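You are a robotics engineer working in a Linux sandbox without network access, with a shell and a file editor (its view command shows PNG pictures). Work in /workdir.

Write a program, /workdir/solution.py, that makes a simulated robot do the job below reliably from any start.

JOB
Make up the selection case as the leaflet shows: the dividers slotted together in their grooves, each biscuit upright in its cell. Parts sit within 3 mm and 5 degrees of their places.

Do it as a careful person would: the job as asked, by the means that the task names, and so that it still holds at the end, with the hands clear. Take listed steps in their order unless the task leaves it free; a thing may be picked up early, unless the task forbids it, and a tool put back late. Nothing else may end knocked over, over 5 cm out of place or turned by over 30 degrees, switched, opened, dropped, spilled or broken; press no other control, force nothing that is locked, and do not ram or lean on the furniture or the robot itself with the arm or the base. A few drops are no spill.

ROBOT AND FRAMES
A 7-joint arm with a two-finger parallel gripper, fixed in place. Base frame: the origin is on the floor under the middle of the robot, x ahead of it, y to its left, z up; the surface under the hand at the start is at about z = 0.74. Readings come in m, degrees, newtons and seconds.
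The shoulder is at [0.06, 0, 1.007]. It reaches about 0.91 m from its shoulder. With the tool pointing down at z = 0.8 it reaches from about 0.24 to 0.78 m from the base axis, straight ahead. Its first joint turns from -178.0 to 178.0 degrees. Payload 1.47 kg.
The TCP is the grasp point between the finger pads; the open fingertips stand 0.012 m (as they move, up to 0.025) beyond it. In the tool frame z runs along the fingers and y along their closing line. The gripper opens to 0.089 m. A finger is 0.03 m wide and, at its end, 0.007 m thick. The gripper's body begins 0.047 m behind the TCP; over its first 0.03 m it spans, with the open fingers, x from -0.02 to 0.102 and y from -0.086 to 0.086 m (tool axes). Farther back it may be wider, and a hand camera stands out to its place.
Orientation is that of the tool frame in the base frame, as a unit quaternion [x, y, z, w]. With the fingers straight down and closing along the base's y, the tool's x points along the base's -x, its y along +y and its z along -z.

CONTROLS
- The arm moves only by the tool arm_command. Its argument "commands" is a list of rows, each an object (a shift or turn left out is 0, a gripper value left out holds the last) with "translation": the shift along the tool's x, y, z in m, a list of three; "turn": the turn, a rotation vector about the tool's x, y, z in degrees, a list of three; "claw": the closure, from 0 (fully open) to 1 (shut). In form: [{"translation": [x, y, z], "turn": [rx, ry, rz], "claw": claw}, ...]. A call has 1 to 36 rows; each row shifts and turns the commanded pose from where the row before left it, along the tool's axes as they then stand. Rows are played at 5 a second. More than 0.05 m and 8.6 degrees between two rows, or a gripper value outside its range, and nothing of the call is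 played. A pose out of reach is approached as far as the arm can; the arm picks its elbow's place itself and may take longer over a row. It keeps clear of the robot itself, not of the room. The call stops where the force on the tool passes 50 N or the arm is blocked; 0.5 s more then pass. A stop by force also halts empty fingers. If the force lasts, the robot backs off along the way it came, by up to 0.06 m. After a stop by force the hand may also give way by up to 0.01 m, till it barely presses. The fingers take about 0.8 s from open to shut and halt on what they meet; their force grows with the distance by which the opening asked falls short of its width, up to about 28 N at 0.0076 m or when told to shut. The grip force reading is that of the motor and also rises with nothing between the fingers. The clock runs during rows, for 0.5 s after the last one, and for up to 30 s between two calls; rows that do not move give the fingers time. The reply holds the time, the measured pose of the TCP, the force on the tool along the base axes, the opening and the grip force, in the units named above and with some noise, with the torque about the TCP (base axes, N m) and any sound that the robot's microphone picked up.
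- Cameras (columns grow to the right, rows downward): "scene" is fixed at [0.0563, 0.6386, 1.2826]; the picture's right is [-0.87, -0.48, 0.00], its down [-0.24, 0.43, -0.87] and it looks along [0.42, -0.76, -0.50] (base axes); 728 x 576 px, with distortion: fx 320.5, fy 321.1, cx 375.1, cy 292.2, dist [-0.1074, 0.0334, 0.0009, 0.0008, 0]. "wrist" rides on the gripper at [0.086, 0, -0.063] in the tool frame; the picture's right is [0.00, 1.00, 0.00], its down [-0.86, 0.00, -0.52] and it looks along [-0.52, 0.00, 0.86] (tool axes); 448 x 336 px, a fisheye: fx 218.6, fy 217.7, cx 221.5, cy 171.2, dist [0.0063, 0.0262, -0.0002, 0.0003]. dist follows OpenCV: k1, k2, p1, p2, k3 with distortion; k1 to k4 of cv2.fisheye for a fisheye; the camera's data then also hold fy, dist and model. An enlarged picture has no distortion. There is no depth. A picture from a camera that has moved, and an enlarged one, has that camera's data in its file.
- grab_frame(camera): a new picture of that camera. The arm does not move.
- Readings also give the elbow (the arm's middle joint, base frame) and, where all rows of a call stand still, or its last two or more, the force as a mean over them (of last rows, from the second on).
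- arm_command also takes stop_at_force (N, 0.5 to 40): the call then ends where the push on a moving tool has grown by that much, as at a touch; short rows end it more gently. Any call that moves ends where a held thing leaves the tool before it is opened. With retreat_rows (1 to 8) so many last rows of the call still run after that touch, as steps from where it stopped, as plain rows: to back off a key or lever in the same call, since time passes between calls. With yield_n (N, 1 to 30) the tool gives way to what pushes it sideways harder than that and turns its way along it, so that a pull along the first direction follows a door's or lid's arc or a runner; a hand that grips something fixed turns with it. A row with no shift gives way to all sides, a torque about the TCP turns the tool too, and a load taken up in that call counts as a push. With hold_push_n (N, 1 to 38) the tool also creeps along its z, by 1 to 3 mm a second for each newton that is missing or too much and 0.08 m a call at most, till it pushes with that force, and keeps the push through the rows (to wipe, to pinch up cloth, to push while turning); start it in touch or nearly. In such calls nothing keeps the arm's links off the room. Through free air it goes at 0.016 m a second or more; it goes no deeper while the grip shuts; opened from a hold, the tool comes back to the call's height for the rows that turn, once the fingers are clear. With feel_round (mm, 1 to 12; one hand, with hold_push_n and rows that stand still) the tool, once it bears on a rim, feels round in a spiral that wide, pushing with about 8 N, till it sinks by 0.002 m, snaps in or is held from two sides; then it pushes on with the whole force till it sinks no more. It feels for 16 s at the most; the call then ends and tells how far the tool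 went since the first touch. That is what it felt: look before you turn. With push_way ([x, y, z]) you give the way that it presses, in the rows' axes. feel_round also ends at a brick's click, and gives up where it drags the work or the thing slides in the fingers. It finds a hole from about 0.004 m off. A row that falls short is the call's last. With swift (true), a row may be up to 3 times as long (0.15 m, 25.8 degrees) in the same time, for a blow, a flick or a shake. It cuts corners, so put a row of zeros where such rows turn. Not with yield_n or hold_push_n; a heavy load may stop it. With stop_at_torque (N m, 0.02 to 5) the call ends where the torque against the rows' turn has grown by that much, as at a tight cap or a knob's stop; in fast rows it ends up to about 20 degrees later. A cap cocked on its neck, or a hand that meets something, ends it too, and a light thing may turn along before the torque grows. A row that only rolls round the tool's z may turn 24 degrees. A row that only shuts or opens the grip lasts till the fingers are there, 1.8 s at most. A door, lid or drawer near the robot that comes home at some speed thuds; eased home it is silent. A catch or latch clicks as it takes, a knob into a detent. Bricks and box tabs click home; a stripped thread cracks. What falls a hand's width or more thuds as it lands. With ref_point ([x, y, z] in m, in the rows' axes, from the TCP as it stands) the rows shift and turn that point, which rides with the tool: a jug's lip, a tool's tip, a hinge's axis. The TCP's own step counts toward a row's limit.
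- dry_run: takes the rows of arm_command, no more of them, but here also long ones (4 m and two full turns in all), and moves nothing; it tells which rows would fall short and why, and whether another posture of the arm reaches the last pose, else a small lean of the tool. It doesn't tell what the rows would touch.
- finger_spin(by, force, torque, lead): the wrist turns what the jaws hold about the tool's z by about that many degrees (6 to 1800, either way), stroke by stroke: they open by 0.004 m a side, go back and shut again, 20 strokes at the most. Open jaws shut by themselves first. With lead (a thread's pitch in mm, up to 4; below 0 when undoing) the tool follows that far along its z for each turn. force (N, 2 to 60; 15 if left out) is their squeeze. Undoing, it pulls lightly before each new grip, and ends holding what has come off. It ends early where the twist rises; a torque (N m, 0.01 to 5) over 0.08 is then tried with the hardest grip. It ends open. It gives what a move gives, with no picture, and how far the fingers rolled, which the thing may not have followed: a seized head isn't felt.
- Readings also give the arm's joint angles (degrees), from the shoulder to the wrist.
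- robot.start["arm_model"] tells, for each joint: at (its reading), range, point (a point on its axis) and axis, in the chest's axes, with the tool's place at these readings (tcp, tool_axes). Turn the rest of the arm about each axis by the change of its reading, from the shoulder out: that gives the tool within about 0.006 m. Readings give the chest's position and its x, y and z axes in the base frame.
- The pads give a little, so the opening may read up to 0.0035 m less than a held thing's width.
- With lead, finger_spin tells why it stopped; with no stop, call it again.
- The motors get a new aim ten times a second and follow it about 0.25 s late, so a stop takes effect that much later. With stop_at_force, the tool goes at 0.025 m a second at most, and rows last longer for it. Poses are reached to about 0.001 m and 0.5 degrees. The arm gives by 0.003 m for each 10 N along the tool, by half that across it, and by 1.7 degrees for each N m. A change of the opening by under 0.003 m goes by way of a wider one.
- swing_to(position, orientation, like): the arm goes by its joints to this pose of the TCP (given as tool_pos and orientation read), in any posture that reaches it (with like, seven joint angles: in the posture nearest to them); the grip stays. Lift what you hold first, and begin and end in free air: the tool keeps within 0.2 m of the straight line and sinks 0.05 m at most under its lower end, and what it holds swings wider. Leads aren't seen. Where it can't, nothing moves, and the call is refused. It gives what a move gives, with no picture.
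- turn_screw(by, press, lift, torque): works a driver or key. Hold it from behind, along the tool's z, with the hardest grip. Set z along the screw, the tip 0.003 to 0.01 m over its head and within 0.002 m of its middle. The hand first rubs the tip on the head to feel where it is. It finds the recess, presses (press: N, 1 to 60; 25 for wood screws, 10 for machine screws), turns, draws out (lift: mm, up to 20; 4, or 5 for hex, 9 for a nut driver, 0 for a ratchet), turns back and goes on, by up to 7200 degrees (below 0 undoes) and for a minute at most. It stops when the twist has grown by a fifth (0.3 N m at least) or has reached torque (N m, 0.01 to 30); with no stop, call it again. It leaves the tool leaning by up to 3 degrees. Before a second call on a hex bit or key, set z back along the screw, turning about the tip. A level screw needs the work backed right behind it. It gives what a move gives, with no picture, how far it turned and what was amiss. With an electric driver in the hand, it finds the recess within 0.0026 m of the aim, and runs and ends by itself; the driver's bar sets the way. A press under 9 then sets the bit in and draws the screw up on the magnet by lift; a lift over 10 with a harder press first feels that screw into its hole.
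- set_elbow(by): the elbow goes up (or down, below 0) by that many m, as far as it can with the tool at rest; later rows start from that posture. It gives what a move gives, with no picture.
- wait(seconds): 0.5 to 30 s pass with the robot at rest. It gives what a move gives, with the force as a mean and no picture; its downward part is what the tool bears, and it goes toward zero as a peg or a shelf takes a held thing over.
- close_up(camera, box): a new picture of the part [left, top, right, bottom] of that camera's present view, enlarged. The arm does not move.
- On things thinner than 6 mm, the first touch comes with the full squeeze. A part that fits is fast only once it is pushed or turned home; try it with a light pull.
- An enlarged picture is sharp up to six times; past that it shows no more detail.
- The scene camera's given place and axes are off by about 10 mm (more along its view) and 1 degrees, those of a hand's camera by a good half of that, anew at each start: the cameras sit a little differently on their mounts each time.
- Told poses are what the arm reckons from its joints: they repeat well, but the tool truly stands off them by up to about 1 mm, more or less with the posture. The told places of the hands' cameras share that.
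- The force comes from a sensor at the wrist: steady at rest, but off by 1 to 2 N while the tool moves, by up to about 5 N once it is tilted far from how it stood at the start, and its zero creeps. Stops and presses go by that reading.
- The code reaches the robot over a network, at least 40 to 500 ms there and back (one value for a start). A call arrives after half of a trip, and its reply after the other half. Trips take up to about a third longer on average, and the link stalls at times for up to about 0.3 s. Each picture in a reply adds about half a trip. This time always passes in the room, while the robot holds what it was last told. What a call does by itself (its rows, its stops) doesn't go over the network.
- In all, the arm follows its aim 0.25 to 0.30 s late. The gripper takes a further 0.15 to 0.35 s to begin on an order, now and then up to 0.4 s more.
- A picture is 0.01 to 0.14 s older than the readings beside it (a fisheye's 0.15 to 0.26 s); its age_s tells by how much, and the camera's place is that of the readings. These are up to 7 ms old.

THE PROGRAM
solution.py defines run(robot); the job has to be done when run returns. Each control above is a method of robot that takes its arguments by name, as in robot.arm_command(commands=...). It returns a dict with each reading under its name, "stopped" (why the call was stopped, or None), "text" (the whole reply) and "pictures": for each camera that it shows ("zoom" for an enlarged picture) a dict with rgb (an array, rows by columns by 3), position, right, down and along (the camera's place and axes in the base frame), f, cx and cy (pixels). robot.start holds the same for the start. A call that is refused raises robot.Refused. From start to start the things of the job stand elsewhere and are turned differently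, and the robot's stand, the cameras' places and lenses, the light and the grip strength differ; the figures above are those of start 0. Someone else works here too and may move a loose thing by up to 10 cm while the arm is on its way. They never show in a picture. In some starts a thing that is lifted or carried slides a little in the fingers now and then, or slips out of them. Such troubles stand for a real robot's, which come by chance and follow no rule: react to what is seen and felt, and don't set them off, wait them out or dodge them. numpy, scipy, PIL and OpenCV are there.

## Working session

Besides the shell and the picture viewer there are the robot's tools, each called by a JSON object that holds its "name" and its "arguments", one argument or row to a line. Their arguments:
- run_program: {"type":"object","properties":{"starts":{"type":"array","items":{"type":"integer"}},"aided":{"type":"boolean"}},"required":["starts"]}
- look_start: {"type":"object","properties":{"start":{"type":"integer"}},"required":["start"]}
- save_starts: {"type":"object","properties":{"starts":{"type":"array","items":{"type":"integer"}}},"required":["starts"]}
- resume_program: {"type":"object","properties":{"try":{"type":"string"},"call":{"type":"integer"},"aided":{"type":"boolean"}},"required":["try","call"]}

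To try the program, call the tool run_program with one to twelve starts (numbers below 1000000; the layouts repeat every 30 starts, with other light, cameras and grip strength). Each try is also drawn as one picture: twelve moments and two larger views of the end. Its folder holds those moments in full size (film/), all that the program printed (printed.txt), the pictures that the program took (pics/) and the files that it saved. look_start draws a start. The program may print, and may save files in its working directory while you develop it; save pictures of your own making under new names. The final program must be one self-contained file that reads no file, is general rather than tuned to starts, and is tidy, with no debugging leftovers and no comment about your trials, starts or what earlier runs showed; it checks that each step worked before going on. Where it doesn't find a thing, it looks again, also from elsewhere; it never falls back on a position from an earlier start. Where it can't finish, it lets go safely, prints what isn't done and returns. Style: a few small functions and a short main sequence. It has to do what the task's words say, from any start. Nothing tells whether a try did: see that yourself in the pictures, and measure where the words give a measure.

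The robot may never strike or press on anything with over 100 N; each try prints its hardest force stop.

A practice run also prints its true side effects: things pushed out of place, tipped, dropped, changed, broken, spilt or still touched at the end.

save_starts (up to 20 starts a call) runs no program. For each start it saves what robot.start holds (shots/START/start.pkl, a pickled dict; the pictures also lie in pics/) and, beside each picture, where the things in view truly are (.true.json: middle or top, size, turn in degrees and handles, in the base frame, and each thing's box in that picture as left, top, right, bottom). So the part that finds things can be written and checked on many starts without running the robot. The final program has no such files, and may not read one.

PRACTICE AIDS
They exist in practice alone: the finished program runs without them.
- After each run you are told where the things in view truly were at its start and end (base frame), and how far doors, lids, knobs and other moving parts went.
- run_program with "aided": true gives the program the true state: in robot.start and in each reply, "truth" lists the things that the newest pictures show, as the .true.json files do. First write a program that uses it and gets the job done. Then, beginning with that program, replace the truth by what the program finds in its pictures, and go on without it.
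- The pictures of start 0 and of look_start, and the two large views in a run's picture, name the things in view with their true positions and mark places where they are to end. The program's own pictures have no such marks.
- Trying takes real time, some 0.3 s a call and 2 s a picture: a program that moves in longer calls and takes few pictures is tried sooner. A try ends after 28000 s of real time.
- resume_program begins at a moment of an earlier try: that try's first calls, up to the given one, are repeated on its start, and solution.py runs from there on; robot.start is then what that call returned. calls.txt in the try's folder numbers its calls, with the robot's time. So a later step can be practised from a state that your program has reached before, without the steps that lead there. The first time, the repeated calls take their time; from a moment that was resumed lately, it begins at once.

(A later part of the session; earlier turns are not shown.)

```bash
cd /workdir && cat p1_core.py p2_see.py
```

```text
"""Makes up the selection case: two cream dividers, two black ones across them, then nine biscuits.

A hand pose is (x, y, z, heading, lean, roll): the TCP, the bearing of the camera's side of the hand, the
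tilt of the fingers toward that bearing and their tilt across it. The place of a thing is (x, y, z, yaw),
with z at its foot. Lengths are in metres, angles in degrees.
"""
import contextlib
import itertools
from collections import namedtuple

import cv2
import numpy as np
from scipy import ndimage
from scipy.optimize import least_squares
from scipy.spatial.transform import Rotation

TABLE = 0.74
CASE_HALF, CASE_HEIGHT, CASE_FLOOR, PITCH = 0.1, 0.03, TABLE + 0.006, 0.062
DIVIDER_LENGTH, DIVIDER_THICK, DIVIDER_HEIGHT, RACK_FLOOR = 0.189, 0.004, 0.024, TABLE + 0.008
LEAFLET_HALF, LEAFLET_HEIGHT, LEAFLET_SLANT = 0.21, 0.265, 27
BISCUIT_RADIUS, BISCUIT_HEIGHT = 0.0205, 0.027
BENCH_MIDDLE, BENCH_SPAN = np.array([0.6, 0.1, TABLE, 0.0]), (0.38, 0.54, 0)
OPEN, TRAVEL_HEIGHT, RAKING_LEAN, FORBIDDEN, SEEN = 0.089, 0.825, 40, 1000, 0.16
SHOULDER, CAMERA_ON_HAND = np.array([0.06, 0.0, 1.007]), np.array([0.086, 0.0, -0.063])
REST, EASY_JOINTS = np.array([0.5, -0.1, 1.02, 90, 0, 0]), [-12, 0, 0, 105, 0, 70, -102]
FINGERS_DOWN = np.diag([1.0, -1.0, -1.0])
Z = np.array([0.0, 0.0, 1.0])

# The leaflet's steps. Places are in cells from the middle of the case, along its labelled wall and across it.
Part = namedtuple('Part', 'kind along across turn foot', defaults=[0, CASE_FLOOR])
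PARTS = [Part('cream', 0, 0.5), Part('cream', 0, -0.5), Part('black', 0.5, 0, 90), Part('black', -0.5, 0, 90),
         Part('lemon', 0, 0), Part('jam', -1, 0), Part('jam', 1, 0), Part('chocolate', 0, 1), Part('chocolate', 0, -1),
         Part('pistachio', -1, 1), Part('pistachio', 1, -1), Part('gem', 1, 1), Part('gem', -1, -1)]
CASE_WALLS = [(0, 1.55, 0), (0, -1.55, 0), (1.55, 0, 90), (-1.55, 0, 90)]
Thing = namedtuple('Thing', 'kind place score')


class Trouble(Exception):
    """A step did not go as it should."""


class OutOfReach(Trouble):
    """No pose of the hand gets to a place."""


class EmptyHanded(Trouble):
    """The fingers shut on nothing."""


class Missing(Trouble):
    """A part is nowhere to be seen."""


# ---------------------------------------------------------------- geometry

def wrap(angle, period=360):
    return (angle + period / 2) % period - period / 2


def bearing(angle):
    """The level unit vector at this angle from the base's x."""
    angle = np.radians(angle)
    return np.stack([np.cos(angle), np.sin(angle), np.zeros_like(angle)], -1)


def apart(a, b):
    return np.hypot(a[..., 0] - b[..., 0], a[..., 1] - b[..., 1])


def sides(yaw):
    """The level unit vectors along this yaw and across it."""
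    return bearing(yaw + np.array([0, 90]))


def relative(points, place):
    """The points' level offsets from the place, along its yaw and across it."""
    return (points[..., :3] - place[:3]) @ sides(place[3]).T


def grid(*ranges):
    return np.stack(np.meshgrid(*ranges, indexing='ij'), -1).astype(float)


def axes(pose):
    """The tool's axes, as columns, for one hand pose or many."""
    angles = np.asarray(pose)[..., [3, 5, 4]] * [1, 1, -1]
    return Rotation.from_euler('ZXY', angles, degrees=True).as_matrix() @ FINGERS_DOWN


def shifted(pose, shift):
    return np.concatenate([pose[..., :3] + shift, pose[..., 3:]], -1)


def fingertip(opening):
    """How far the fingertips stand beyond the TCP; they swing on links."""
    return np.sqrt(0.055 ** 2 - (opening / 2 - 0.009) ** 2) - 0.03


# ---------------------------------------------------------------- pictures

class View:
    """A picture of the wrist camera, read at points of the room."""

    def __init__(self, picture, pose, opening, mount, tint):
        self.picture, self.pose, self.opening = picture, pose, opening
        self.rgb = np.minimum(picture['rgb'] / tint, 255 / tint.max()).astype(np.float32)
        self.rgb += 3 * np.maximum(self.rgb.min(-1, keepdims=True) - 230 / tint.max(), 0)  # what burns out is brighter
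        self.remount(mount)

    def remount(self, mount):
        """Corrects the told camera by a shift and a turn in its own axes."""
        told = np.stack([self.picture[key] for key in ('right', 'down', 'along')], 1)
        self.eye = self.pose[:3] + axes(self.pose) @ CAMERA_ON_HAND + told @ mount[:3]
        self.axes = told @ Rotation.from_rotvec(mount[3:]).as_matrix()

    def pixels(self, points):
        rays = (points - self.eye) @ self.axes
        off_axis = np.hypot(rays[..., :1], rays[..., 1:2]) + 1e-12
        angle = np.arctan2(off_axis, rays[..., 2:])
        flat = rays[..., :2] / off_axis * angle * np.polyval([*self.picture['dist'][::-1], 1], angle ** 2)
        return flat * [self.picture['f'], self.picture['fy']] + [self.picture['cx'], self.picture['cy']]

    def colours(self, points):
        where = np.moveaxis(self.pixels(points), -1, 0)[::-1]
        return np.stack([ndimage.map_coordinates(self.rgb[..., k], where, order=1, mode='nearest')
                         for k in range(3)], -1)

    def shows(self, points):
        """Which of the points are in the picture and not behind the hand."""
        half = np.array(self.rgb.shape[1::-1]) / 2
        offset = self.pixels(points) - half
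        shown = (np.abs(offset) < half - 3).all(-1) & (np.linalg.norm(offset, axis=-1) < 1.04 * half[0])
        tool = axes(self.pose)
        eye, rays = (self.eye - self.pose[:3]) @ tool, (points - self.eye) @ tool
        slope = rays / np.maximum(-rays[..., :1], 1e-6)
        shown &= eye[2] + slope[..., 2] * (eye[0] - 0.04) > -0.044
        for face in (0.016, 0.008, 0.0, -0.008, -0.016):
            hit = eye + slope * (eye[0] - face)
            up, out = fingertip(self.opening) - hit[..., 2], np.abs(hit[..., 1]) - self.opening / 2
            shown &= (up < -0.003) | (out < -0.003) | (out > np.interp(up, [0, 0.03, 0.06], [0.01, 0.02, 0.06]))
        return shown


def top_view(views, points):
    """The colours at the points, each from the nearest view that shows it, and NaN where none does."""
    distance = np.array([np.where(view.shows(points), apart(points, view.eye), np.inf) for view in views])
    rgb = np.full(points.shape, np.nan, np.float32)
    for view, own in zip(views, (distance == distance.min(0)) & np.isfinite(distance)):
        rgb[own] = view.colours(points[own])
    return rgb


# ---------------------------------------------------------------- finding and measuring things

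STANDING, FALLEN = ('cream', 'black'), ('fallen cream', 'fallen black')
DIVIDERS = STANDING + FALLEN
HEMMED_BY = {'cream': 'black', 'fallen cream': 'cream', 'fallen black': 'black'}
# for each biscuit the height and the radius of its topping, and the range of hues that it shows
TOPPINGS = {'lemon': (0.026, 0.018, 40, 68), 'jam': (0.027, 0.0125, -7, 5), 'chocolate': (0.0245, 0.016, 5, 19),
            'pistachio': (0.0233, 0.019, 72, 88), 'gem': (0.0223, 0.0162, -60, -8)}
# a biscuit that lies on its side or upside down is known by the hue of its paper cup
TUMBLED = {'tumbled lemon': 51, 'tumbled jam': 1, 'tumbled chocolate': 15, 'tumbled pistachio': 95, 'tumbled gem': -16}
# for each kind a mix of red, green and blue that is higher inside its outline than outside
TONES = {'case': (0.7, 0.0, -0.7), 'leaflet': (1.0, 0.0, -0.4), 'cream': (-1.0, 1.8, -0.35), 'black': (-1.2, 0.0, 0.7),
         'lemon': (0.2, 0.4, -0.35), 'jam': (0.15, -0.65, 0.4), 'chocolate': (-0.8, -0.6, 1.15),
         'pistachio': (-0.3, 0.8, -0.3), 'gem': (0.4, -1.0, 0.6),
         'fallen cream': (-1.0, 1.8, -0.35), 'fallen black': (-1.2, 0.0, 0.7)}
# from close by a black divider can gleam brighter than what is round it, so hue counts for more there
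SHEEN = (-0.3, -0.3, 0.8)
# for the rough search: its step, how far inside and outside the outline it looks, and its step of yaw
SEARCHES = {'case': (0.004, 0.004, 0.006, 3), 'leaflet': (0.004, 0.005, 0.008, 1.5),
            **dict.fromkeys(STANDING, (0.002, 0.002, 0.008, 2)), **dict.fromkeys(FALLEN, (0.003, 0.005, 0.006, 2)),
            **dict.fromkeys(TOPPINGS, (0.0015, 0.004, 0.002, 360))}


def rectangle(length, width, yaw, counts):
    """Points along the ends and sides of a level rectangle about the origin, and their outward normals."""
    points, normals = [], []
    for side in range(4):
        out, half, count = bearing(yaw + 90 * side), np.roll([length, width], side) / 2, counts[side % 2]
        along = (np.arange(count) - (count - 1) / 2) * 2 * (half[1] - 0.001) / count
        points.append(half[0] * out + np.outer(along, np.cross(Z, out)))
        normals.append(np.tile(out, (count, 1)))
    return np.concatenate(points), np.concatenate(normals)


def outline(kind, yaw):
    """The level edge by which a thing is known, with its foot at the origin: points and outward normals."""
    if kind in TOPPINGS:
        height, radius = TOPPINGS[kind][:2]
        normals = bearing(np.arange(0, 360, 5))
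        return radius * normals + height * Z, normals
    if kind == 'leaflet':
        along = np.linspace(-LEAFLET_HALF, LEAFLET_HALF, 211)
        return np.outer(along, bearing(yaw + 90)), np.tile(-bearing(yaw), (len(along), 1))
    if kind == 'case':
        points, normals = rectangle(2 * CASE_HALF, 2 * CASE_HALF, yaw, (24, 24))
        return points + CASE_HEIGHT * Z, normals
    width, height = (DIVIDER_HEIGHT, DIVIDER_THICK) if kind in FALLEN else (DIVIDER_THICK, DIVIDER_HEIGHT)
    points, normals = rectangle(DIVIDER_LENGTH - 0.002, width, yaw, (9, 45))
    return points + height * Z, normals


def top_of(kind):
    return outline(kind, 0)[0][0, 2] * Z


def tone(kind, rgb):
    return np.sqrt(rgb + 10) @ np.float32(TONES[kind])


def soften(step):
    return step / (1 + np.abs(step))


def match_map(windows, inner, outer):
    """For each window of a map of tones, how evenly the tone falls from its inner to its outer pixels."""
    total = squares = 0
    for a, b in zip(inner, outer):
        step = cv2.patchNaNs(soften(windows[..., a[0], a[1]] - windows[..., b[0], b[1]]))
        total, squares = total + step / len(inner), squares + step * step / len(inner)
    return total - 0.6 * np.sqrt(np.abs(squares - total ** 2))


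def candidates(kind, views, middle, span):
    """The places within the span (x, y, yaw) of the middle that look most like this kind, with their scores."""
    step, inside, outside, turn = SEARCHES[kind]
    edge = outline(kind, 0)[0]
    margin = int((np.linalg.norm(edge[:, :2], axis=1).max() + outside) / step) + 1
    counts = (np.array(span[:2]) / step).astype(int) + margin
    plane = middle[:3] + grid(*(step * np.arange(-count, count + 1) for count in counts), edge[:1, 2])[:, :, 0]
    tones = cv2.GaussianBlur(tone(kind, top_view(views, plane)), (3, 3), 0)
    windows = np.lib.stride_tricks.sliding_window_view(tones, (2 * margin + 1,) * 2)
    plane = plane[margin:-margin, margin:-margin]
    best, best_yaw = np.zeros((2, *plane.shape[:2]))
    for yaw in middle[3] + turn * np.arange(-(span[2] // turn), span[2] // turn + 1):
        points, normals = (part[::3, :2] / step for part in outline(kind, yaw))
        inner, outer = (np.rint(points + gap * normals).astype(int) + margin for gap in (-inside, outside))
        score = match_map(windows, inner, outer)
        best_yaw[score > best] = yaw
        best = np.maximum(best, score)
    while best.max() > 0.1:
        peak = np.unravel_index(best.argmax(), best.shape)
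        place = np.r_[plane[peak][:2], middle[2], best_yaw[peak]]
        yield Thing(kind, place, best[peak])
        best[(np.abs(relative(plane, place)) < [0.025 if kind in TOPPINGS else 0.15, 0.025]).all(-1)] = 0


def contrast(kind, view, points, gaps):
    """How much more like this kind the view looks a gap inside of the points than a gap outside."""
    step = np.sqrt(view.colours(points - gaps) + 10) - np.sqrt(view.colours(points + gaps) + 10)
    return soften(step @ TONES[kind] + (step @ SHEEN + 0.6 * np.abs(step[..., 1]) if 'black' in kind else 0))


def refine(kind, place, views, freedom, edges=None, reach=14):
    """Moves the place (along, across, round: as far as each is free) to where its outline, or the edges that face
    the given ways, fit best."""
    moves = np.r_[np.c_[sides(place[3]), [0, 0]], [[0, 0, 0, 500]]]
    rough = [(0.001, 0.0007, reach)] if kind in DIVIDERS else [(0.002, 0.002, 4), (0.0012, 0.0007, 3)]
    for gap, step, count in rough + [(0.0008, 0.0002, 3)]:
        steps, scores = step * np.arange(-count, count + 1), []
        changes = grid(*(steps if free else [0] for free in freedom)).reshape(-1, 3) @ moves
        turns = Rotation.from_euler('z', -changes[:, 3:], degrees=True).as_matrix()
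        for view in views:
            points, normals = outline(kind, place[3])
            if kind == 'case':  # the foot of a wall that faces the camera shows too
                facing = ((view.eye - place[:3] - points) * normals).sum(1) > 0
                points, normals = np.r_[points, points[facing] * [1, 1, 0]], np.r_[normals, normals[facing]]
            used = view.shows(place[:3] + points) & (edges is None or np.inner(normals, edges).max(1) > 0.5)
            moved = points[used] @ turns + (place + changes)[:, None, :3]
            scores.append(contrast(kind, view, moved, gap * normals[used] @ turns))
        scores = np.concatenate(scores, 1)
        if scores.shape[1] < 5:
            return Thing(kind, place, 0.0)
        best = scores.mean(1).argmax()
        place = place + changes[best]
    return Thing(kind, place, scores[best].mean() - 0.6 * scores[best].std())


def measure(kind, guess, views):
    """The case or a biscuit within a few millimetres of the guess."""
    return refine(kind, guess, views, (1, 1, kind == 'case'))


def toward(place, eye):
    """The level unit vectors along and across the place that point to the eye's side of it."""
    return sides(place[3]) * np.sign(relative(eye, place))[:, None]


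def slide_to_end(kind, place, width, view):
    """A divider, moved lengthwise till its nearer end is at the edge where the strip stops standing out."""
    along, across = toward(place, view.eye)
    spans = np.arange(0.04, 0.135, 0.001)
    line = place[:3] + top_of(kind) + np.outer(spans, along)
    ridge = np.array([[contrast(kind, view, line + side * width / 2, side * gap) for gap in (0.0007, 0.0012, 0.002)]
                      for side in (across, -across)]).max(1).mean(0)
    fit = np.cumsum(ridge - 0.45 * np.median(ridge[:30])) + 5 * contrast(kind, view, line, 0.0015 * along)
    return refine(kind, shifted(place, (spans[fit.argmax()] - DIVIDER_LENGTH / 2) * along), [view], (1, 0, 0), [along])


def measure_standing(kind, guess, view):
    """A divider on its edge, from above. Shadows can pass for a black one, so it has to show more clearly."""
    across = sides(guess[3])[1]
    flanks = refine(kind, guess, [view], (0, 1, 1), [across, -across])
    end = slide_to_end(kind, flanks.place, DIVIDER_THICK, view)
    return end._replace(score=min(1.5 * end.score, flanks.score) - 0.1 * (kind == 'black'))


def face_marks(place, view):
    """How much more the left half of a fallen divider's face looks notched than its right, and how streaky it is."""
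    steps = np.arange(-160, 161) * 0.0005
    points = place[:3] + DIVIDER_THICK * Z + grid(steps, np.linspace(0.009, -0.009, 7)) @ sides(place[3])
    face = np.sqrt(view.colours(points) + 10)
    halves = np.array([face[:, :3], face[:, 4:]]).mean(2)
    cuts = ((halves[:, 8:-8] - halves[:, :-16]) * (halves[:, 8:-8] - halves[:, 16:])).sum(-1)
    left, right = sum(np.sqrt(cuts[:, np.abs(steps[8:-8] - notch) < 0.005].max(1, initial=0))
                      for notch in (-PITCH / 2, PITCH / 2))
    return left - right, np.median(np.abs(np.diff(face[..., 1], 2)).max(1))


def measure_fallen(kind, guess, view):
    """A divider on its face, with the edge that belongs on top to the left of its yaw. Its width tells its height."""
    across = sides(guess[3])[1]
    guess = refine(kind, guess, [view], (0, 1, 1), [across, -across]).place
    left, right = (refine(kind, guess, [view], (0, 1, 1), [edge], reach=6) for edge in (across, -across))
    place, width = (left.place + right.place) / 2, DIVIDER_HEIGHT + (left.place - right.place)[:3] @ across
    ray = view.eye - place[:3] - top_of(kind)
    rise = np.clip(ray[2] * (1 - DIVIDER_HEIGHT / width), TABLE - place[2], TABLE + 0.035 - place[2])
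    end = slide_to_end(kind, shifted(place, rise * (Z + ray @ across / ray[2] * across)), DIVIDER_HEIGHT, view)
    notched, streaky = face_marks(end.place, view)
    score = min(1.5 * end.score, min(left.score, right.score) + 0.18, 0.13 * abs(notched), 0.7 - 0.6 * streaky) - 0.1
    return Thing(kind, end.place + [0, 0, 0, 180 * ((notched > 0) != (kind == 'fallen cream'))], score)


def locate(kind, guess, view):
    """The thing near the guess in a close view, taken to stand at the guess's height."""
    rough = candidates(kind, [view], guess, (0.03, 0.03, 0) if kind in TOPPINGS else (0.008, 0.016, 6))
    starts = [thing.place for thing in itertools.islice(rough, 1)]
    if kind in TOPPINGS:
        return measure(kind, starts[0], [view]) if starts else Thing(kind, guess, 0.0)
    measure_divider = measure_fallen if kind in FALLEN else measure_standing
    return max((measure_divider(kind, start, view) for start in [guess, *starts]), key=lambda thing: thing.score)


def sight(kind, guess, view):
    """The thing near the guess in a view from above; a biscuit may stand low or up on something."""
    if kind not in TOPPINGS:
        return locate(kind, guess, view)
    found = [locate(kind, np.r_[guess[:2], foot, 0], view) for foot in (guess[2], TABLE + 0.015, TABLE + CASE_HEIGHT)]
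    return max((thing for thing in found if has_topping(kind, thing.place, [view])),
               key=lambda thing: thing.score, default=Thing(kind, guess, 0.0))


def triangulate(thing, above, aside):
    """A thing that was sighted from above, at the height where the line of sight of a second view meets that one."""
    kind, place, _ = thing
    far = -toward(place, aside.eye)[1]
    if kind in STANDING:
        other = refine(kind, shifted(place, 0.003 * far), [aside], (0, 1, 1), [far])
    else:
        other = locate(kind, place, aside)
    rays = np.array([above.eye - place[:3], aside.eye - other.place[:3]]) - top_of(kind)
    first, second = rays / rays[:, 2:]
    way = far if kind in STANDING else first - second
    rise = np.clip((other.place - place)[:3] @ way / ((first - second) @ way), TABLE - place[2], 0.035)
    thing = locate(kind, shifted(place, rise * (Z if kind in STANDING else first)), above)
    return thing._replace(score=min(thing.score, other.score + 0.08 * (kind in TOPPINGS)))


def chroma(rgb):
    """Colours as complex numbers: the size is the saturation and the angle the hue, which glare leaves alone."""
    rgb = np.nan_to_num(rgb)
    return rgb @ np.exp(2j * np.pi * np.arange(3) / 3) / (rgb.max(-1) + 1)


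def has_topping(kind, place, views):
    height, radius, low, high = TOPPINGS[kind]
    disc = np.multiply.outer(np.linspace(0.2, 0.6, 4) * radius, bearing(np.arange(0, 360, 20)))
    colour = chroma(top_view(views, place[:3] + disc + height * Z)).mean()
    return low < np.angle(colour, deg=True) < high and abs(colour) > 0.06


def flank_fits(thing, view):
    """Whether a black divider is dark from the side, unlike a shadow, and a lemon round has dough under its top."""
    kind, place, _ = thing
    if kind == 'black':
        face = grid(np.linspace(-0.08, 0.08, 33), [0.002], [0.012, 0.016, 0.02]) @ [*toward(place, view.eye), Z]
        return np.median(view.colours(place[:3] + face)[..., 1]) < 0.42 * np.median(view.rgb[..., 1])
    x, y, _ = view.eye - place[:3]
    front = 0.019 * bearing(np.degrees(np.arctan2(y, x)) + np.arange(-30, 31, 3))
    band = place[:3] + front + np.multiply.outer(np.arange(0.015, 0.025, 0.0005), [Z])
    return kind != 'lemon' or np.angle(chroma(view.colours(band)).mean(1), deg=True).min() < 45


def cups(kind, views, middle, span):
    """Patches of the colour and size of a tumbled biscuit's paper cup. The yaw is that of its axis if it lies level."""
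    plane = middle[:3] + grid(*(np.arange(-half, half, 0.001) for half in span[:2]), [0.025])[:, :, 0]
    colour = chroma(cv2.blur(top_view(views, plane), (3, 3))) / np.exp(1j * np.radians(TUMBLED[kind]))
    alike = (np.abs(np.angle(colour, deg=True)) < 7) & (np.abs(colour) > 0.11)
    labels, count = ndimage.label(ndimage.binary_opening(ndimage.binary_closing(alike), iterations=4))
    for label in range(count):
        points = plane[labels == label + 1, :2]
        variances, directions = np.linalg.eigh(np.cov(points.T))
        if 0.0035 ** 2 < variances[0] and 0.007 ** 2 < variances[1] < 0.015 ** 2:
            yaw = np.degrees(np.arctan2(*directions[::-1, 0])) if variances[1] > 1.4 * variances[0] else 0
            yield Thing(kind, np.r_[points.mean(0), middle[2], yaw], 0.2)


def search(kind, views):
    """Places on the table that look like this kind. Dividers may lie high, so each view is searched alone."""
    if kind in DIVIDERS:
        found = [candidates(kind, [view], np.r_[BENCH_MIDDLE[0], view.eye[1], RACK_FLOOR, 0], (0.3, 0.15, 90))
                 for view in views]
    else:
        found = [(cups if kind in TUMBLED else candidates)(kind, views, shifted(BENCH_MIDDLE, 0.002 * Z), BENCH_SPAN)]
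    return [thing for things in found for thing in itertools.islice(things, 40)]


def coincide(thing, place):
    """Whether the thing is roughly at this place."""
    if thing.kind not in DIVIDERS:
        return apart(thing.place, place) < 0.02
    parallel = abs(wrap(thing.place[3] - place[3], 180)) < 7
    return parallel and (np.abs(relative(thing.place, place)) < [0.07, 0.017]).all()


def grain_yaw(case, views):
    """The case's yaw, turned so that it runs with the grain of its floor, as its labelled wall does."""
    steps = np.linspace(-0.06, 0.06, 61)
    floor = case[:3] + 0.006 * Z + grid(steps, steps) @ sides(case[3])
    nearest = min(views, key=lambda view: apart(view.eye, case))
    shade = np.log(nearest.colours(floor)[..., 1] + 10)
    stripes = [shade.mean(axis) for axis in (0, 1)]
    ripple = [np.abs(ndimage.gaussian_filter1d(line, 2, order=2))[5:-5].mean() for line in stripes]
    return case[3] + 90 * np.argmax(ripple)


def rim_sightings(view, case, reach):
    """Points of the case's rim (along, across), the pixels where that edge shows, and its normals there."""
    points, normals = outline('case', case[3])
    points += case[:3]
    steps, step = np.linspace(-reach, reach, 41, retstep=True)
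    rgb = view.colours(points[:, None] + steps[:, None] * normals[:, None])
    fall = ndimage.gaussian_filter1d(rgb[..., 2] - rgb[..., 0], max(1, 0.0006 / step), order=1, mode='nearest') / step
    clear = view.shows(points) & (fall.max(1) > 3000) & (((view.eye - points) * normals).sum(1) < 0)
    points, normals, found = points[clear], normals[clear], steps[fall.argmax(1)][clear]
    along = view.pixels(points + 0.001 * np.cross(Z, normals)) - view.pixels(points)
    across = along[:, ::-1] * [1, -1] / np.linalg.norm(along, axis=1, keepdims=True)
    return relative(points, case), view.pixels(points + found[:, None] * normals), across


def calibrate(views, case):
    """How the camera sits on its mount and where the case is, from the case's rim in several views."""
    def errors(state, sightings):
        middle = np.r_[state[:2], TABLE + CASE_HEIGHT]
        for view, (rim, pixels, across) in zip(views, sightings):
            view.remount(state[3:])
            yield ((view.pixels(middle + rim @ sides(state[2])) - pixels) * across).sum(1)

    state = np.r_[case[[0, 1, 3]], np.zeros(6)]
    for reach in (0.02, 0.008, 0.004, 0.003):
        sightings = [rim_sightings(view, np.r_[state[:2], TABLE, state[2]], reach) for view in views]
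        state = least_squares(lambda trial: np.concatenate([*errors(trial, sightings), 30 * trial[3:]]), state,
                              loss='soft_l1', f_scale=0.3, x_scale='jac').x
    return state[3:], np.r_[state[:2], TABLE, state[2]]
```

```bash
cd /workdir && cat p3_plan.py
```

```text
# ---------------------------------------------------------------- reach and clearance

def outward(points):
    """The bearings of the points from the shoulder."""
    return np.degrees(np.arctan2(points[..., 1], points[..., 0] - SHOULDER[0]))


def slack(poses):
    """How much farther than these poses the arm could stretch."""
    fingers = axes(poses)[..., 2]
    wrist = poses[..., :3] - 0.2468 * fingers - SHOULDER
    along = (wrist * fingers).sum(-1)
    return 0.6488 - np.hypot(along, np.linalg.norm(np.cross(wrist, fingers), axis=-1) - 0.076)


def hand_balls(opening, with_divider):
    """Balls (x, y, z, radius) in the tool frame that cover the fingers, the hand, the camera and the wrist."""
    tip, pad = fingertip(opening), opening / 2
    balls = [(0.012, pad + 0.003, tip - 0.004, 0.004), (-0.012, pad + 0.003, tip - 0.004, 0.004),
             (0.009, pad + 0.006, tip - 0.018, 0.007), (-0.009, pad + 0.006, tip - 0.018, 0.007),
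             (0, pad + 0.003, tip - 0.004, 0.004), (0, pad + 0.005, tip - 0.04, 0.016), (0, pad + 0.02, -0.035, 0.016),
             (0, 0.048 + opening / 4, -0.06, 0.018), (0, 0.02, -0.085, 0.04), (0, 0, -0.14, 0.046), (0, 0, -0.2, 0.05),
             (0, 0, -0.27, 0.065), (0.088, 0.005, -0.068, 0.025), (0.06, 0, -0.11, 0.025)]
    balls += [(x, 0, 0.02, 0.012) for x in (-0.085, -0.045, 0.045, 0.085) if with_divider]
    return np.r_[balls, np.multiply(balls, [1, -1, 1, 1])]


def outside(*excesses):
    """The distance to a convex body from how far points are beyond each of its faces; below 0 inside it."""
    return np.linalg.norm(np.maximum(excesses, 0), axis=0) + np.minimum(np.max(excesses, axis=0), 0)


def backed(poses, distance):
    """The poses drawn back along the fingers."""
    return shifted(poses, -distance * axes(poses)[..., 2])


def reaching(point, beyond, headings, leans, rolls=(0,)):
    """The hand poses that have the point this far beyond the TCP."""
    return backed(grid(*point[:3, None], wrap(np.array(headings)), leans, rolls).reshape(-1, 6), beyond)


def hover(poses):
    return shifted(poses, 0.045 * Z)


def working_slack(poses):
    return np.minimum(slack(poses), slack(hover(poses)))


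def viewpoints(pose, kind):
    """Two poses over a grasp: one shows a thing of this kind from above, the other from farther aside."""
    along, across = sides(pose[3])
    if kind in DIVIDERS and pose[4] < RAKING_LEAN:
        return shifted(pose, 0.085 * Z), shifted(pose, 0.06 * Z - 0.055 * np.sign(across @ pose[:3]) * across)
    return shifted(pose, 0.06 * Z - 0.07 * along), hover(pose)


def scoops(place):
    """The hand poses that have one finger under the top edge of a divider that lies on the case's rim."""
    middle = np.r_[place[:2], TABLE + CASE_HEIGHT + DIVIDER_THICK / 2]
    return np.r_[reaching(middle, 0.016, [place[3]], [0], [-45]), reaching(middle, 0.016, [place[3] + 180], [0], [45])]


def rakes(place):
    """The hand poses that stretch out to put the fingertips on a far divider, toward its nearer end."""
    point = place[:3] + 0.06 * toward(place, SHOULDER)[0] + 0.014 * bearing(outward(place)) + 0.012 * Z
    return reaching(point, fingertip(0), [outward(point)], range(RAKING_LEAN, 61, 5))


def waypoints(corners, step):
    """Poses along straight lines through the corners, at most a row's length and turn apart."""
    way = [corners[0]]
    for corner in corners[1:]:
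        change = corner - way[-1]
        count = int(np.ceil(max(np.linalg.norm(change[:3]) / step, np.linalg.norm(change[3:]) / 7)))
        way += list(np.linspace(way[-1], corner, count + 1)[1:])
    return np.array(way)


# ---------------------------------------------------------------- the robot and its table

class Arm:
    """The robot's moves and pictures."""

    def __init__(self, robot):
        self.robot, self.reading, self.asked = robot, robot.start, OPEN
        self.mount, self.tint, self.taken_from, self.stuck = np.zeros(6), np.ones(3), None, False

    @property
    def pose(self):
        turn = Rotation.from_quat(self.reading['orientation']) * Rotation.from_matrix(FINGERS_DOWN)
        heading, roll, pitch = turn.as_euler('ZXY', degrees=True)
        return np.r_[self.reading['tool_pos'], heading, -pitch, roll]

    @property
    def opening(self):
        return self.reading['gripper_width']

    @property
    def holding(self):
        return self.opening > self.asked + 0.0015

    @property
    def strained(self):
        """Whether the arm has fallen short, its elbow has wandered far round or its wrist has bent over."""
        _, _, upper_arm, _, forearm, wrist, _ = self.reading['joint angles']
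        return self.stuck or abs(upper_arm) > 45 or abs(forearm) > 90 or wrist < 0

    def unwind(self):
        """Swings to the pose of rest, with the elbow up and the wrist free to turn both ways."""
        self.stuck = False
        with contextlib.suppress(self.robot.Refused):
            self.reading = self.robot.swing_to(position=REST[:3].tolist(), like=EASY_JOINTS,
                                               orientation=Rotation.from_matrix(axes(REST)).as_quat().tolist())

    def play(self, rows, **options):
        """Plays the rows; tells whether a touch ended them."""
        for first in range(0, len(rows), 36):
            self.reading = self.robot.arm_command(commands=rows[first:first + 36], **options)
            stopped = self.reading['stopped']
            if stopped and 'as was asked' in stopped:
                return True
            if stopped:
                self.reading = self.robot.wait(seconds=1)  # the fingers' reading counts only once they are at rest
                raise Trouble(stopped)
        return False

    def move(self, *corners, step=0.035, **options):
        """Goes along straight lines through the corners; tells whether a touch ended that."""
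        way = waypoints([self.pose, *corners], step)
        rows = [{'translation': (axes(a).T @ (b - a)[:3]).tolist(),
                 'turn': Rotation.from_matrix(axes(a).T @ axes(b)).as_rotvec(degrees=True).tolist()}
                for a, b in zip(way, way[1:])]
        touched = self.play(rows + [{}, {}], **options)
        if not touched and np.linalg.norm(self.pose[:3] - way[-1, :3]) > 0.008:
            self.stuck = True
            raise Trouble('the arm fell short of its aim')
        return touched

    def settle(self, pose):
        """Goes to the pose and takes up most of what it is then off by."""
        self.move(pose, step=0.02)
        error = self.pose - pose
        if np.abs(error[:3]).max() > 0.0006 or np.abs(error[3:]).max() > 0.2:
            self.move(pose + error / 2)

    def lower(self, pose, force=3):
        """Sinks gently to the pose or to a touch; tells how far above the pose it ended."""
        self.move(pose, step=0.003, stop_at_force=force)
        return self.pose[2] - pose[2]

    def grip(self, opening):
        if opening != self.asked:
            self.asked = opening
            self.play([{'claw': 1 - opening / OPEN}])

    def look(self):
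        picture = self.robot.grab_frame(camera='wrist')['pictures']['wrist']
        return View(picture, self.pose, self.opening, self.mount, self.tint)


class Bench:
    """What is known of the table, and the choice of poses and ways that keep clear of what stands on it."""

    def __init__(self, arm):
        self.arm, self.case, self.leaflet, self.mishap = arm, None, None, SHOULDER
        self.views, self.loose, self.done = [], [], []

    def goal(self, part):
        offset = PITCH * np.array([part.along, part.across]) @ sides(self.case[3])
        return np.r_[self.case[:2] + offset[:2], part.foot, self.case[3] + part.turn]

    def over_case(self, place, margin=0):
        return np.abs(relative(place, self.case)).max() < CASE_HALF + margin

    def biscuits(self):
        return [thing.place for thing in self.loose if thing.kind in TOPPINGS and thing.score > 0.3]

    def look_from(self, pose):
        """A picture from this pose, or from as near to it as the arm's reach and the leaflet allow."""
        poses = pose - np.outer(np.arange(0, 0.2, 0.005), np.eye(6)[0])
        self.travel(poses[np.argmax((slack(poses) > 0.005) & (self.clearance(poses, self.arm.opening) > 0.005))])
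        return self.arm.look()

    def ease_arm(self):
        """Takes a strained arm up into free air and unwinds it."""
        if self.arm.strained:
            with contextlib.suppress(Trouble):
                self.travel(np.r_[REST[:3], self.arm.pose[3:]])
            self.arm.unwind()

    def scan(self, shift):
        """Pictures the whole table from above, and finds the case and the leaflet."""
        self.views = []
        for y in np.linspace(-0.27, 0.39, 4)[::-1 if self.arm.pose[1] > 0.06 else 1]:
            self.views.append(self.look_from(np.array([0.6 - abs(shift), y + shift, 1.02, 90, 15, 0])))
        self.find_furniture()
        self.ease_arm()

    def spot(self, kind, middle, span):
        thing = next(candidates(kind, self.views, middle, span), None)
        if thing is None or thing.score < 0.2:
            raise Trouble(f'the {kind} is not to be seen')
        return thing.place

    def find_furniture(self):
        """Finds the case, and the leaflet that stands beyond it."""
        case = measure('case', self.spot('case', BENCH_MIDDLE, (*BENCH_SPAN[:2], 45)), self.views).place
        case[3] = grain_yaw(case, self.views) if self.case is None else self.case[3] + wrap(case[3] - self.case[3], 90)
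        self.leaflet = self.spot('leaflet', np.r_[case[0] + 0.3, BENCH_MIDDLE[1:]], (0.25, BENCH_SPAN[1], 24))
        self.case = case

    def case_views(self):
        """Pictures of the whole case from two opposite sides."""
        headings = (90, -90) if self.arm.pose[3] > 0 else (-90, 90)
        return [self.look_from(np.r_[self.case[:2], 0.9, heading, 0, 0]) for heading in headings]

    def track_case(self, views):
        """Measures the case afresh in close views; tells whether it is still where it was."""
        seen = measure('case', self.case, views)
        steady = apart(seen.place, self.case) < 0.003
        if seen.score >= SEEN:
            self.case = seen.place
        return seen.score >= SEEN and steady

    def tune_camera(self, shift):
        """Learns the camera's colour cast from the grey table, and its true place on the hand from the case."""
        self.scan(shift)
        rgb = np.concatenate([view.picture['rgb'][20:200, 60:330].reshape(-1, 3) for view in self.views]) + 1.0
        self.arm.tint = np.median(rgb / rgb[:, 1:2], axis=0)
        views = [View(view.picture, view.pose, view.opening, np.zeros(6), self.arm.tint)
                 for view in self.views + self.case_views()]
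        mount, self.case = calibrate(views, self.case)
        if not all(self.track_case([view]) for view in views[-2:]):
            raise Trouble('the views of the case disagree')
        self.arm.mount, self.views, self.case = mount, views[:-2], None
        self.find_furniture()
        self.list_loose([*STANDING, *TOPPINGS])

    def survey(self, shift=0.0):
        """Looks afresh for all the parts that are still wanted, however they stand or lie."""
        self.scan(shift)
        wanted = {part.kind for part in PARTS if part not in self.done}
        self.list_loose([kind for kind in (*DIVIDERS, *TOPPINGS, *TUMBLED) if kind.split()[-1] in wanted])

    def list_loose(self, kinds):
        """Lists the likeliest places for each kind; a divider is likelier where the hand last lost something."""
        self.loose = []
        for kind in kinds:
            found = [Thing(kind, place, score + 0.15 * (kind in DIVIDERS and apart(place, self.mishap) < 0.1))
                     for _, place, score in search(kind, self.views)]
            for thing in itertools.islice(filter(self.plausible, sorted(found, key=lambda thing: -thing.score)), 4):
                self.loose.append(thing)

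    def is_fixture(self, thing):
        """Whether the thing may be a wall of the case, or a part that is already in its place."""
        fixtures = self.done + [Part('black', *wall) for wall in CASE_WALLS]
        alike = STANDING if thing.kind in DIVIDERS else TOPPINGS if thing.kind in TUMBLED else [thing.kind]
        return any(coincide(thing, self.goal(part)) for part in fixtures if part.kind in alike)

    def plausible(self, thing):
        """Rules out the leaflet's prints, what is built into the case, and what is listed already."""
        kind, place, score = thing
        back, side = relative(place, self.leaflet)
        if back > -0.02 and abs(side) < LEAFLET_HALF + 0.02:
            return False
        if self.is_fixture(thing) and not (kind in FALLEN and score > 0.42):
            return False
        if kind not in DIVIDERS:
            return kind in TUMBLED or has_topping(kind, place, self.views)
        rivals = [other for other in self.loose if other.kind == kind or other.score > score]
        return not any(coincide(thing, rival.place) for rival in rivals)

    def take_guess(self, kind):
        """The likeliest loose thing of this kind, struck off the list: one on the case first, a hemmed-in one last."""
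        def urgency(thing):
            on_case = self.over_case(thing.place, 0.07 * (kind in STANDING))
            neighbours = [other.place for other in self.loose if other.kind == HEMMED_BY.get(thing.kind)]
            hemmed_in = any(apart(neighbour, thing.place) < 0.055 for neighbour in neighbours[:2])
            return thing.score + (thing.score > 0.32) * (0.3 + 0.3 * on_case - 0.3 * hemmed_in)

        best = max((thing for thing in self.loose if thing.kind.endswith(kind)), key=urgency, default=None)
        self.loose = [thing for thing in self.loose if thing is not best]
        return best

    def free_spot(self, place, grasp):
        """A plain piece of table or tray, within easy reach, to which a far or tumbled biscuit can be brought."""
        right = min(other[1] for other in self.biscuits() + [place])
        plane = grid(np.arange(0.45, 0.78, 0.003), np.arange(right - 0.03, place[1] + 0.15, 0.003), [TABLE])[:, :, 0]
        shade = np.log(np.nan_to_num(top_view(self.views, plane))[..., 2] + 10)
        rough = ndimage.maximum_filter(ndimage.gaussian_gradient_magnitude(shade, 1), 21, mode='constant', cval=1)
        spots, rough = plane[::2, ::2].reshape(-1, 3), rough[::2, ::2].ravel()
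        poses = shifted(np.tile(grasp, (len(spots), 1)), spots - place[:3])
        cost = self.effort(poses, 0.054, place) + 1000 * rough + 100 * np.abs(apart(spots, SHOULDER) - 0.6)
        return np.r_[spots[cost.argmin()], 0]

    def corner(self, kind):
        """A level rest for a dropped divider: across the case's nearest corner, where a finger gets under its edge."""
        rests = [Part(kind, *1.11 * sides(turn)[1, :2], turn, TABLE + CASE_HEIGHT) for turn in range(45, 360, 90)]
        return min(rests, key=lambda rest: apart(self.goal(rest), SHOULDER))

    def clearance(self, poses, opening, target=None):
        """The hand's room in each pose: from the leaflet and, near a target, from the low things round that."""
        if self.leaflet is None:
            return np.ones(len(poses))
        balls = hand_balls(opening, opening < 0.025)
        points = poses[:, None, :3] + balls[:, :3] @ axes(poses).swapaxes(1, 2)
        height = points[..., 2] - TABLE
        back, side = np.moveaxis(relative(points, self.leaflet), -1, 0)
        cos, sin, _ = bearing(LEAFLET_SLANT)
        gaps = [outside(height * sin - back * cos, np.abs(side) - LEAFLET_HALF, height - LEAFLET_HEIGHT) - 0.006]
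        if target is not None:
            gaps.append(height + 0.004)
            gaps += [outside(apart(points, other) - BISCUIT_RADIUS, points[..., 2] - other[2] - BISCUIT_HEIGHT)
                     for other in self.biscuits() if apart(other, target) > 0.025]
            if not self.over_case(target):
                gaps.append(outside(np.abs(relative(points, self.case)).max(-1) - CASE_HALF, height - CASE_HEIGHT))
        return (np.min(gaps, axis=0) - balls[:, 3]).min(1)

    def can_work(self, poses, opening):
        """Which of the poses the arm can take without touching the leaflet."""
        untwisted = np.abs(poses[:, 3] - outward(poses)) <= 140
        return (self.clearance(poses, opening) > -0.004) & (working_slack(poses) > 0.006) & untwisted

    def effort(self, poses, opening, target):
        """How awkward it is to work on the target in each pose; FORBIDDEN or more where it can't be done."""
        room = np.minimum(self.clearance(poses, opening, target), self.clearance(hover(poses), opening, target))
        cramped = np.maximum(0.008 - room, 0) + np.maximum(0.01 - working_slack(poses), 0)
        heading, lean, roll = poses.T[3:]
        turning = np.abs(np.abs(heading) - 90) + np.abs(heading - self.arm.pose[3])
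        barred = ~self.can_work(poses, opening)
        return np.abs(lean) + 5 * np.abs(roll) + 0.02 * turning + 4000 * cramped + FORBIDDEN * barred

    def choose(self, poses, opening, target, extra=0):
        if not self.can_work(poses, opening).any():
            raise OutOfReach('the hand cannot get there')
        return poses[(self.effort(poses, opening, target) + extra).argmin()]

    def travel(self, goal):
        """Takes the shortest way, over the things on the table, that leaves the leaflet alone."""
        def cost(corners):
            way = waypoints(corners, 0.015)
            cramped = np.maximum(0.02 - self.clearance(way, self.arm.opening), 0)
            strained = 5 * np.maximum(0.003 - slack(way), 0) + np.maximum(0.22 - apart(way, SHOULDER), 0)
            return apart(way[1:], way[:-1]).sum() + 2000 * ((cramped + strained) ** 2).sum()

        first, last = (shifted(pose, max(TRAVEL_HEIGHT - pose[2], 0) * Z) for pose in (self.arm.pose, goal))
        detours = [0 * Z] + [length * bearing(angle) for length in (0.05, 0.12, 0.22) for angle in (180, 215)]
        ways = ([first, shifted(first, a), shifted(last, b), last] for a in detours for b in detours)
        self.arm.move(*min(ways, key=cost), goal)
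```

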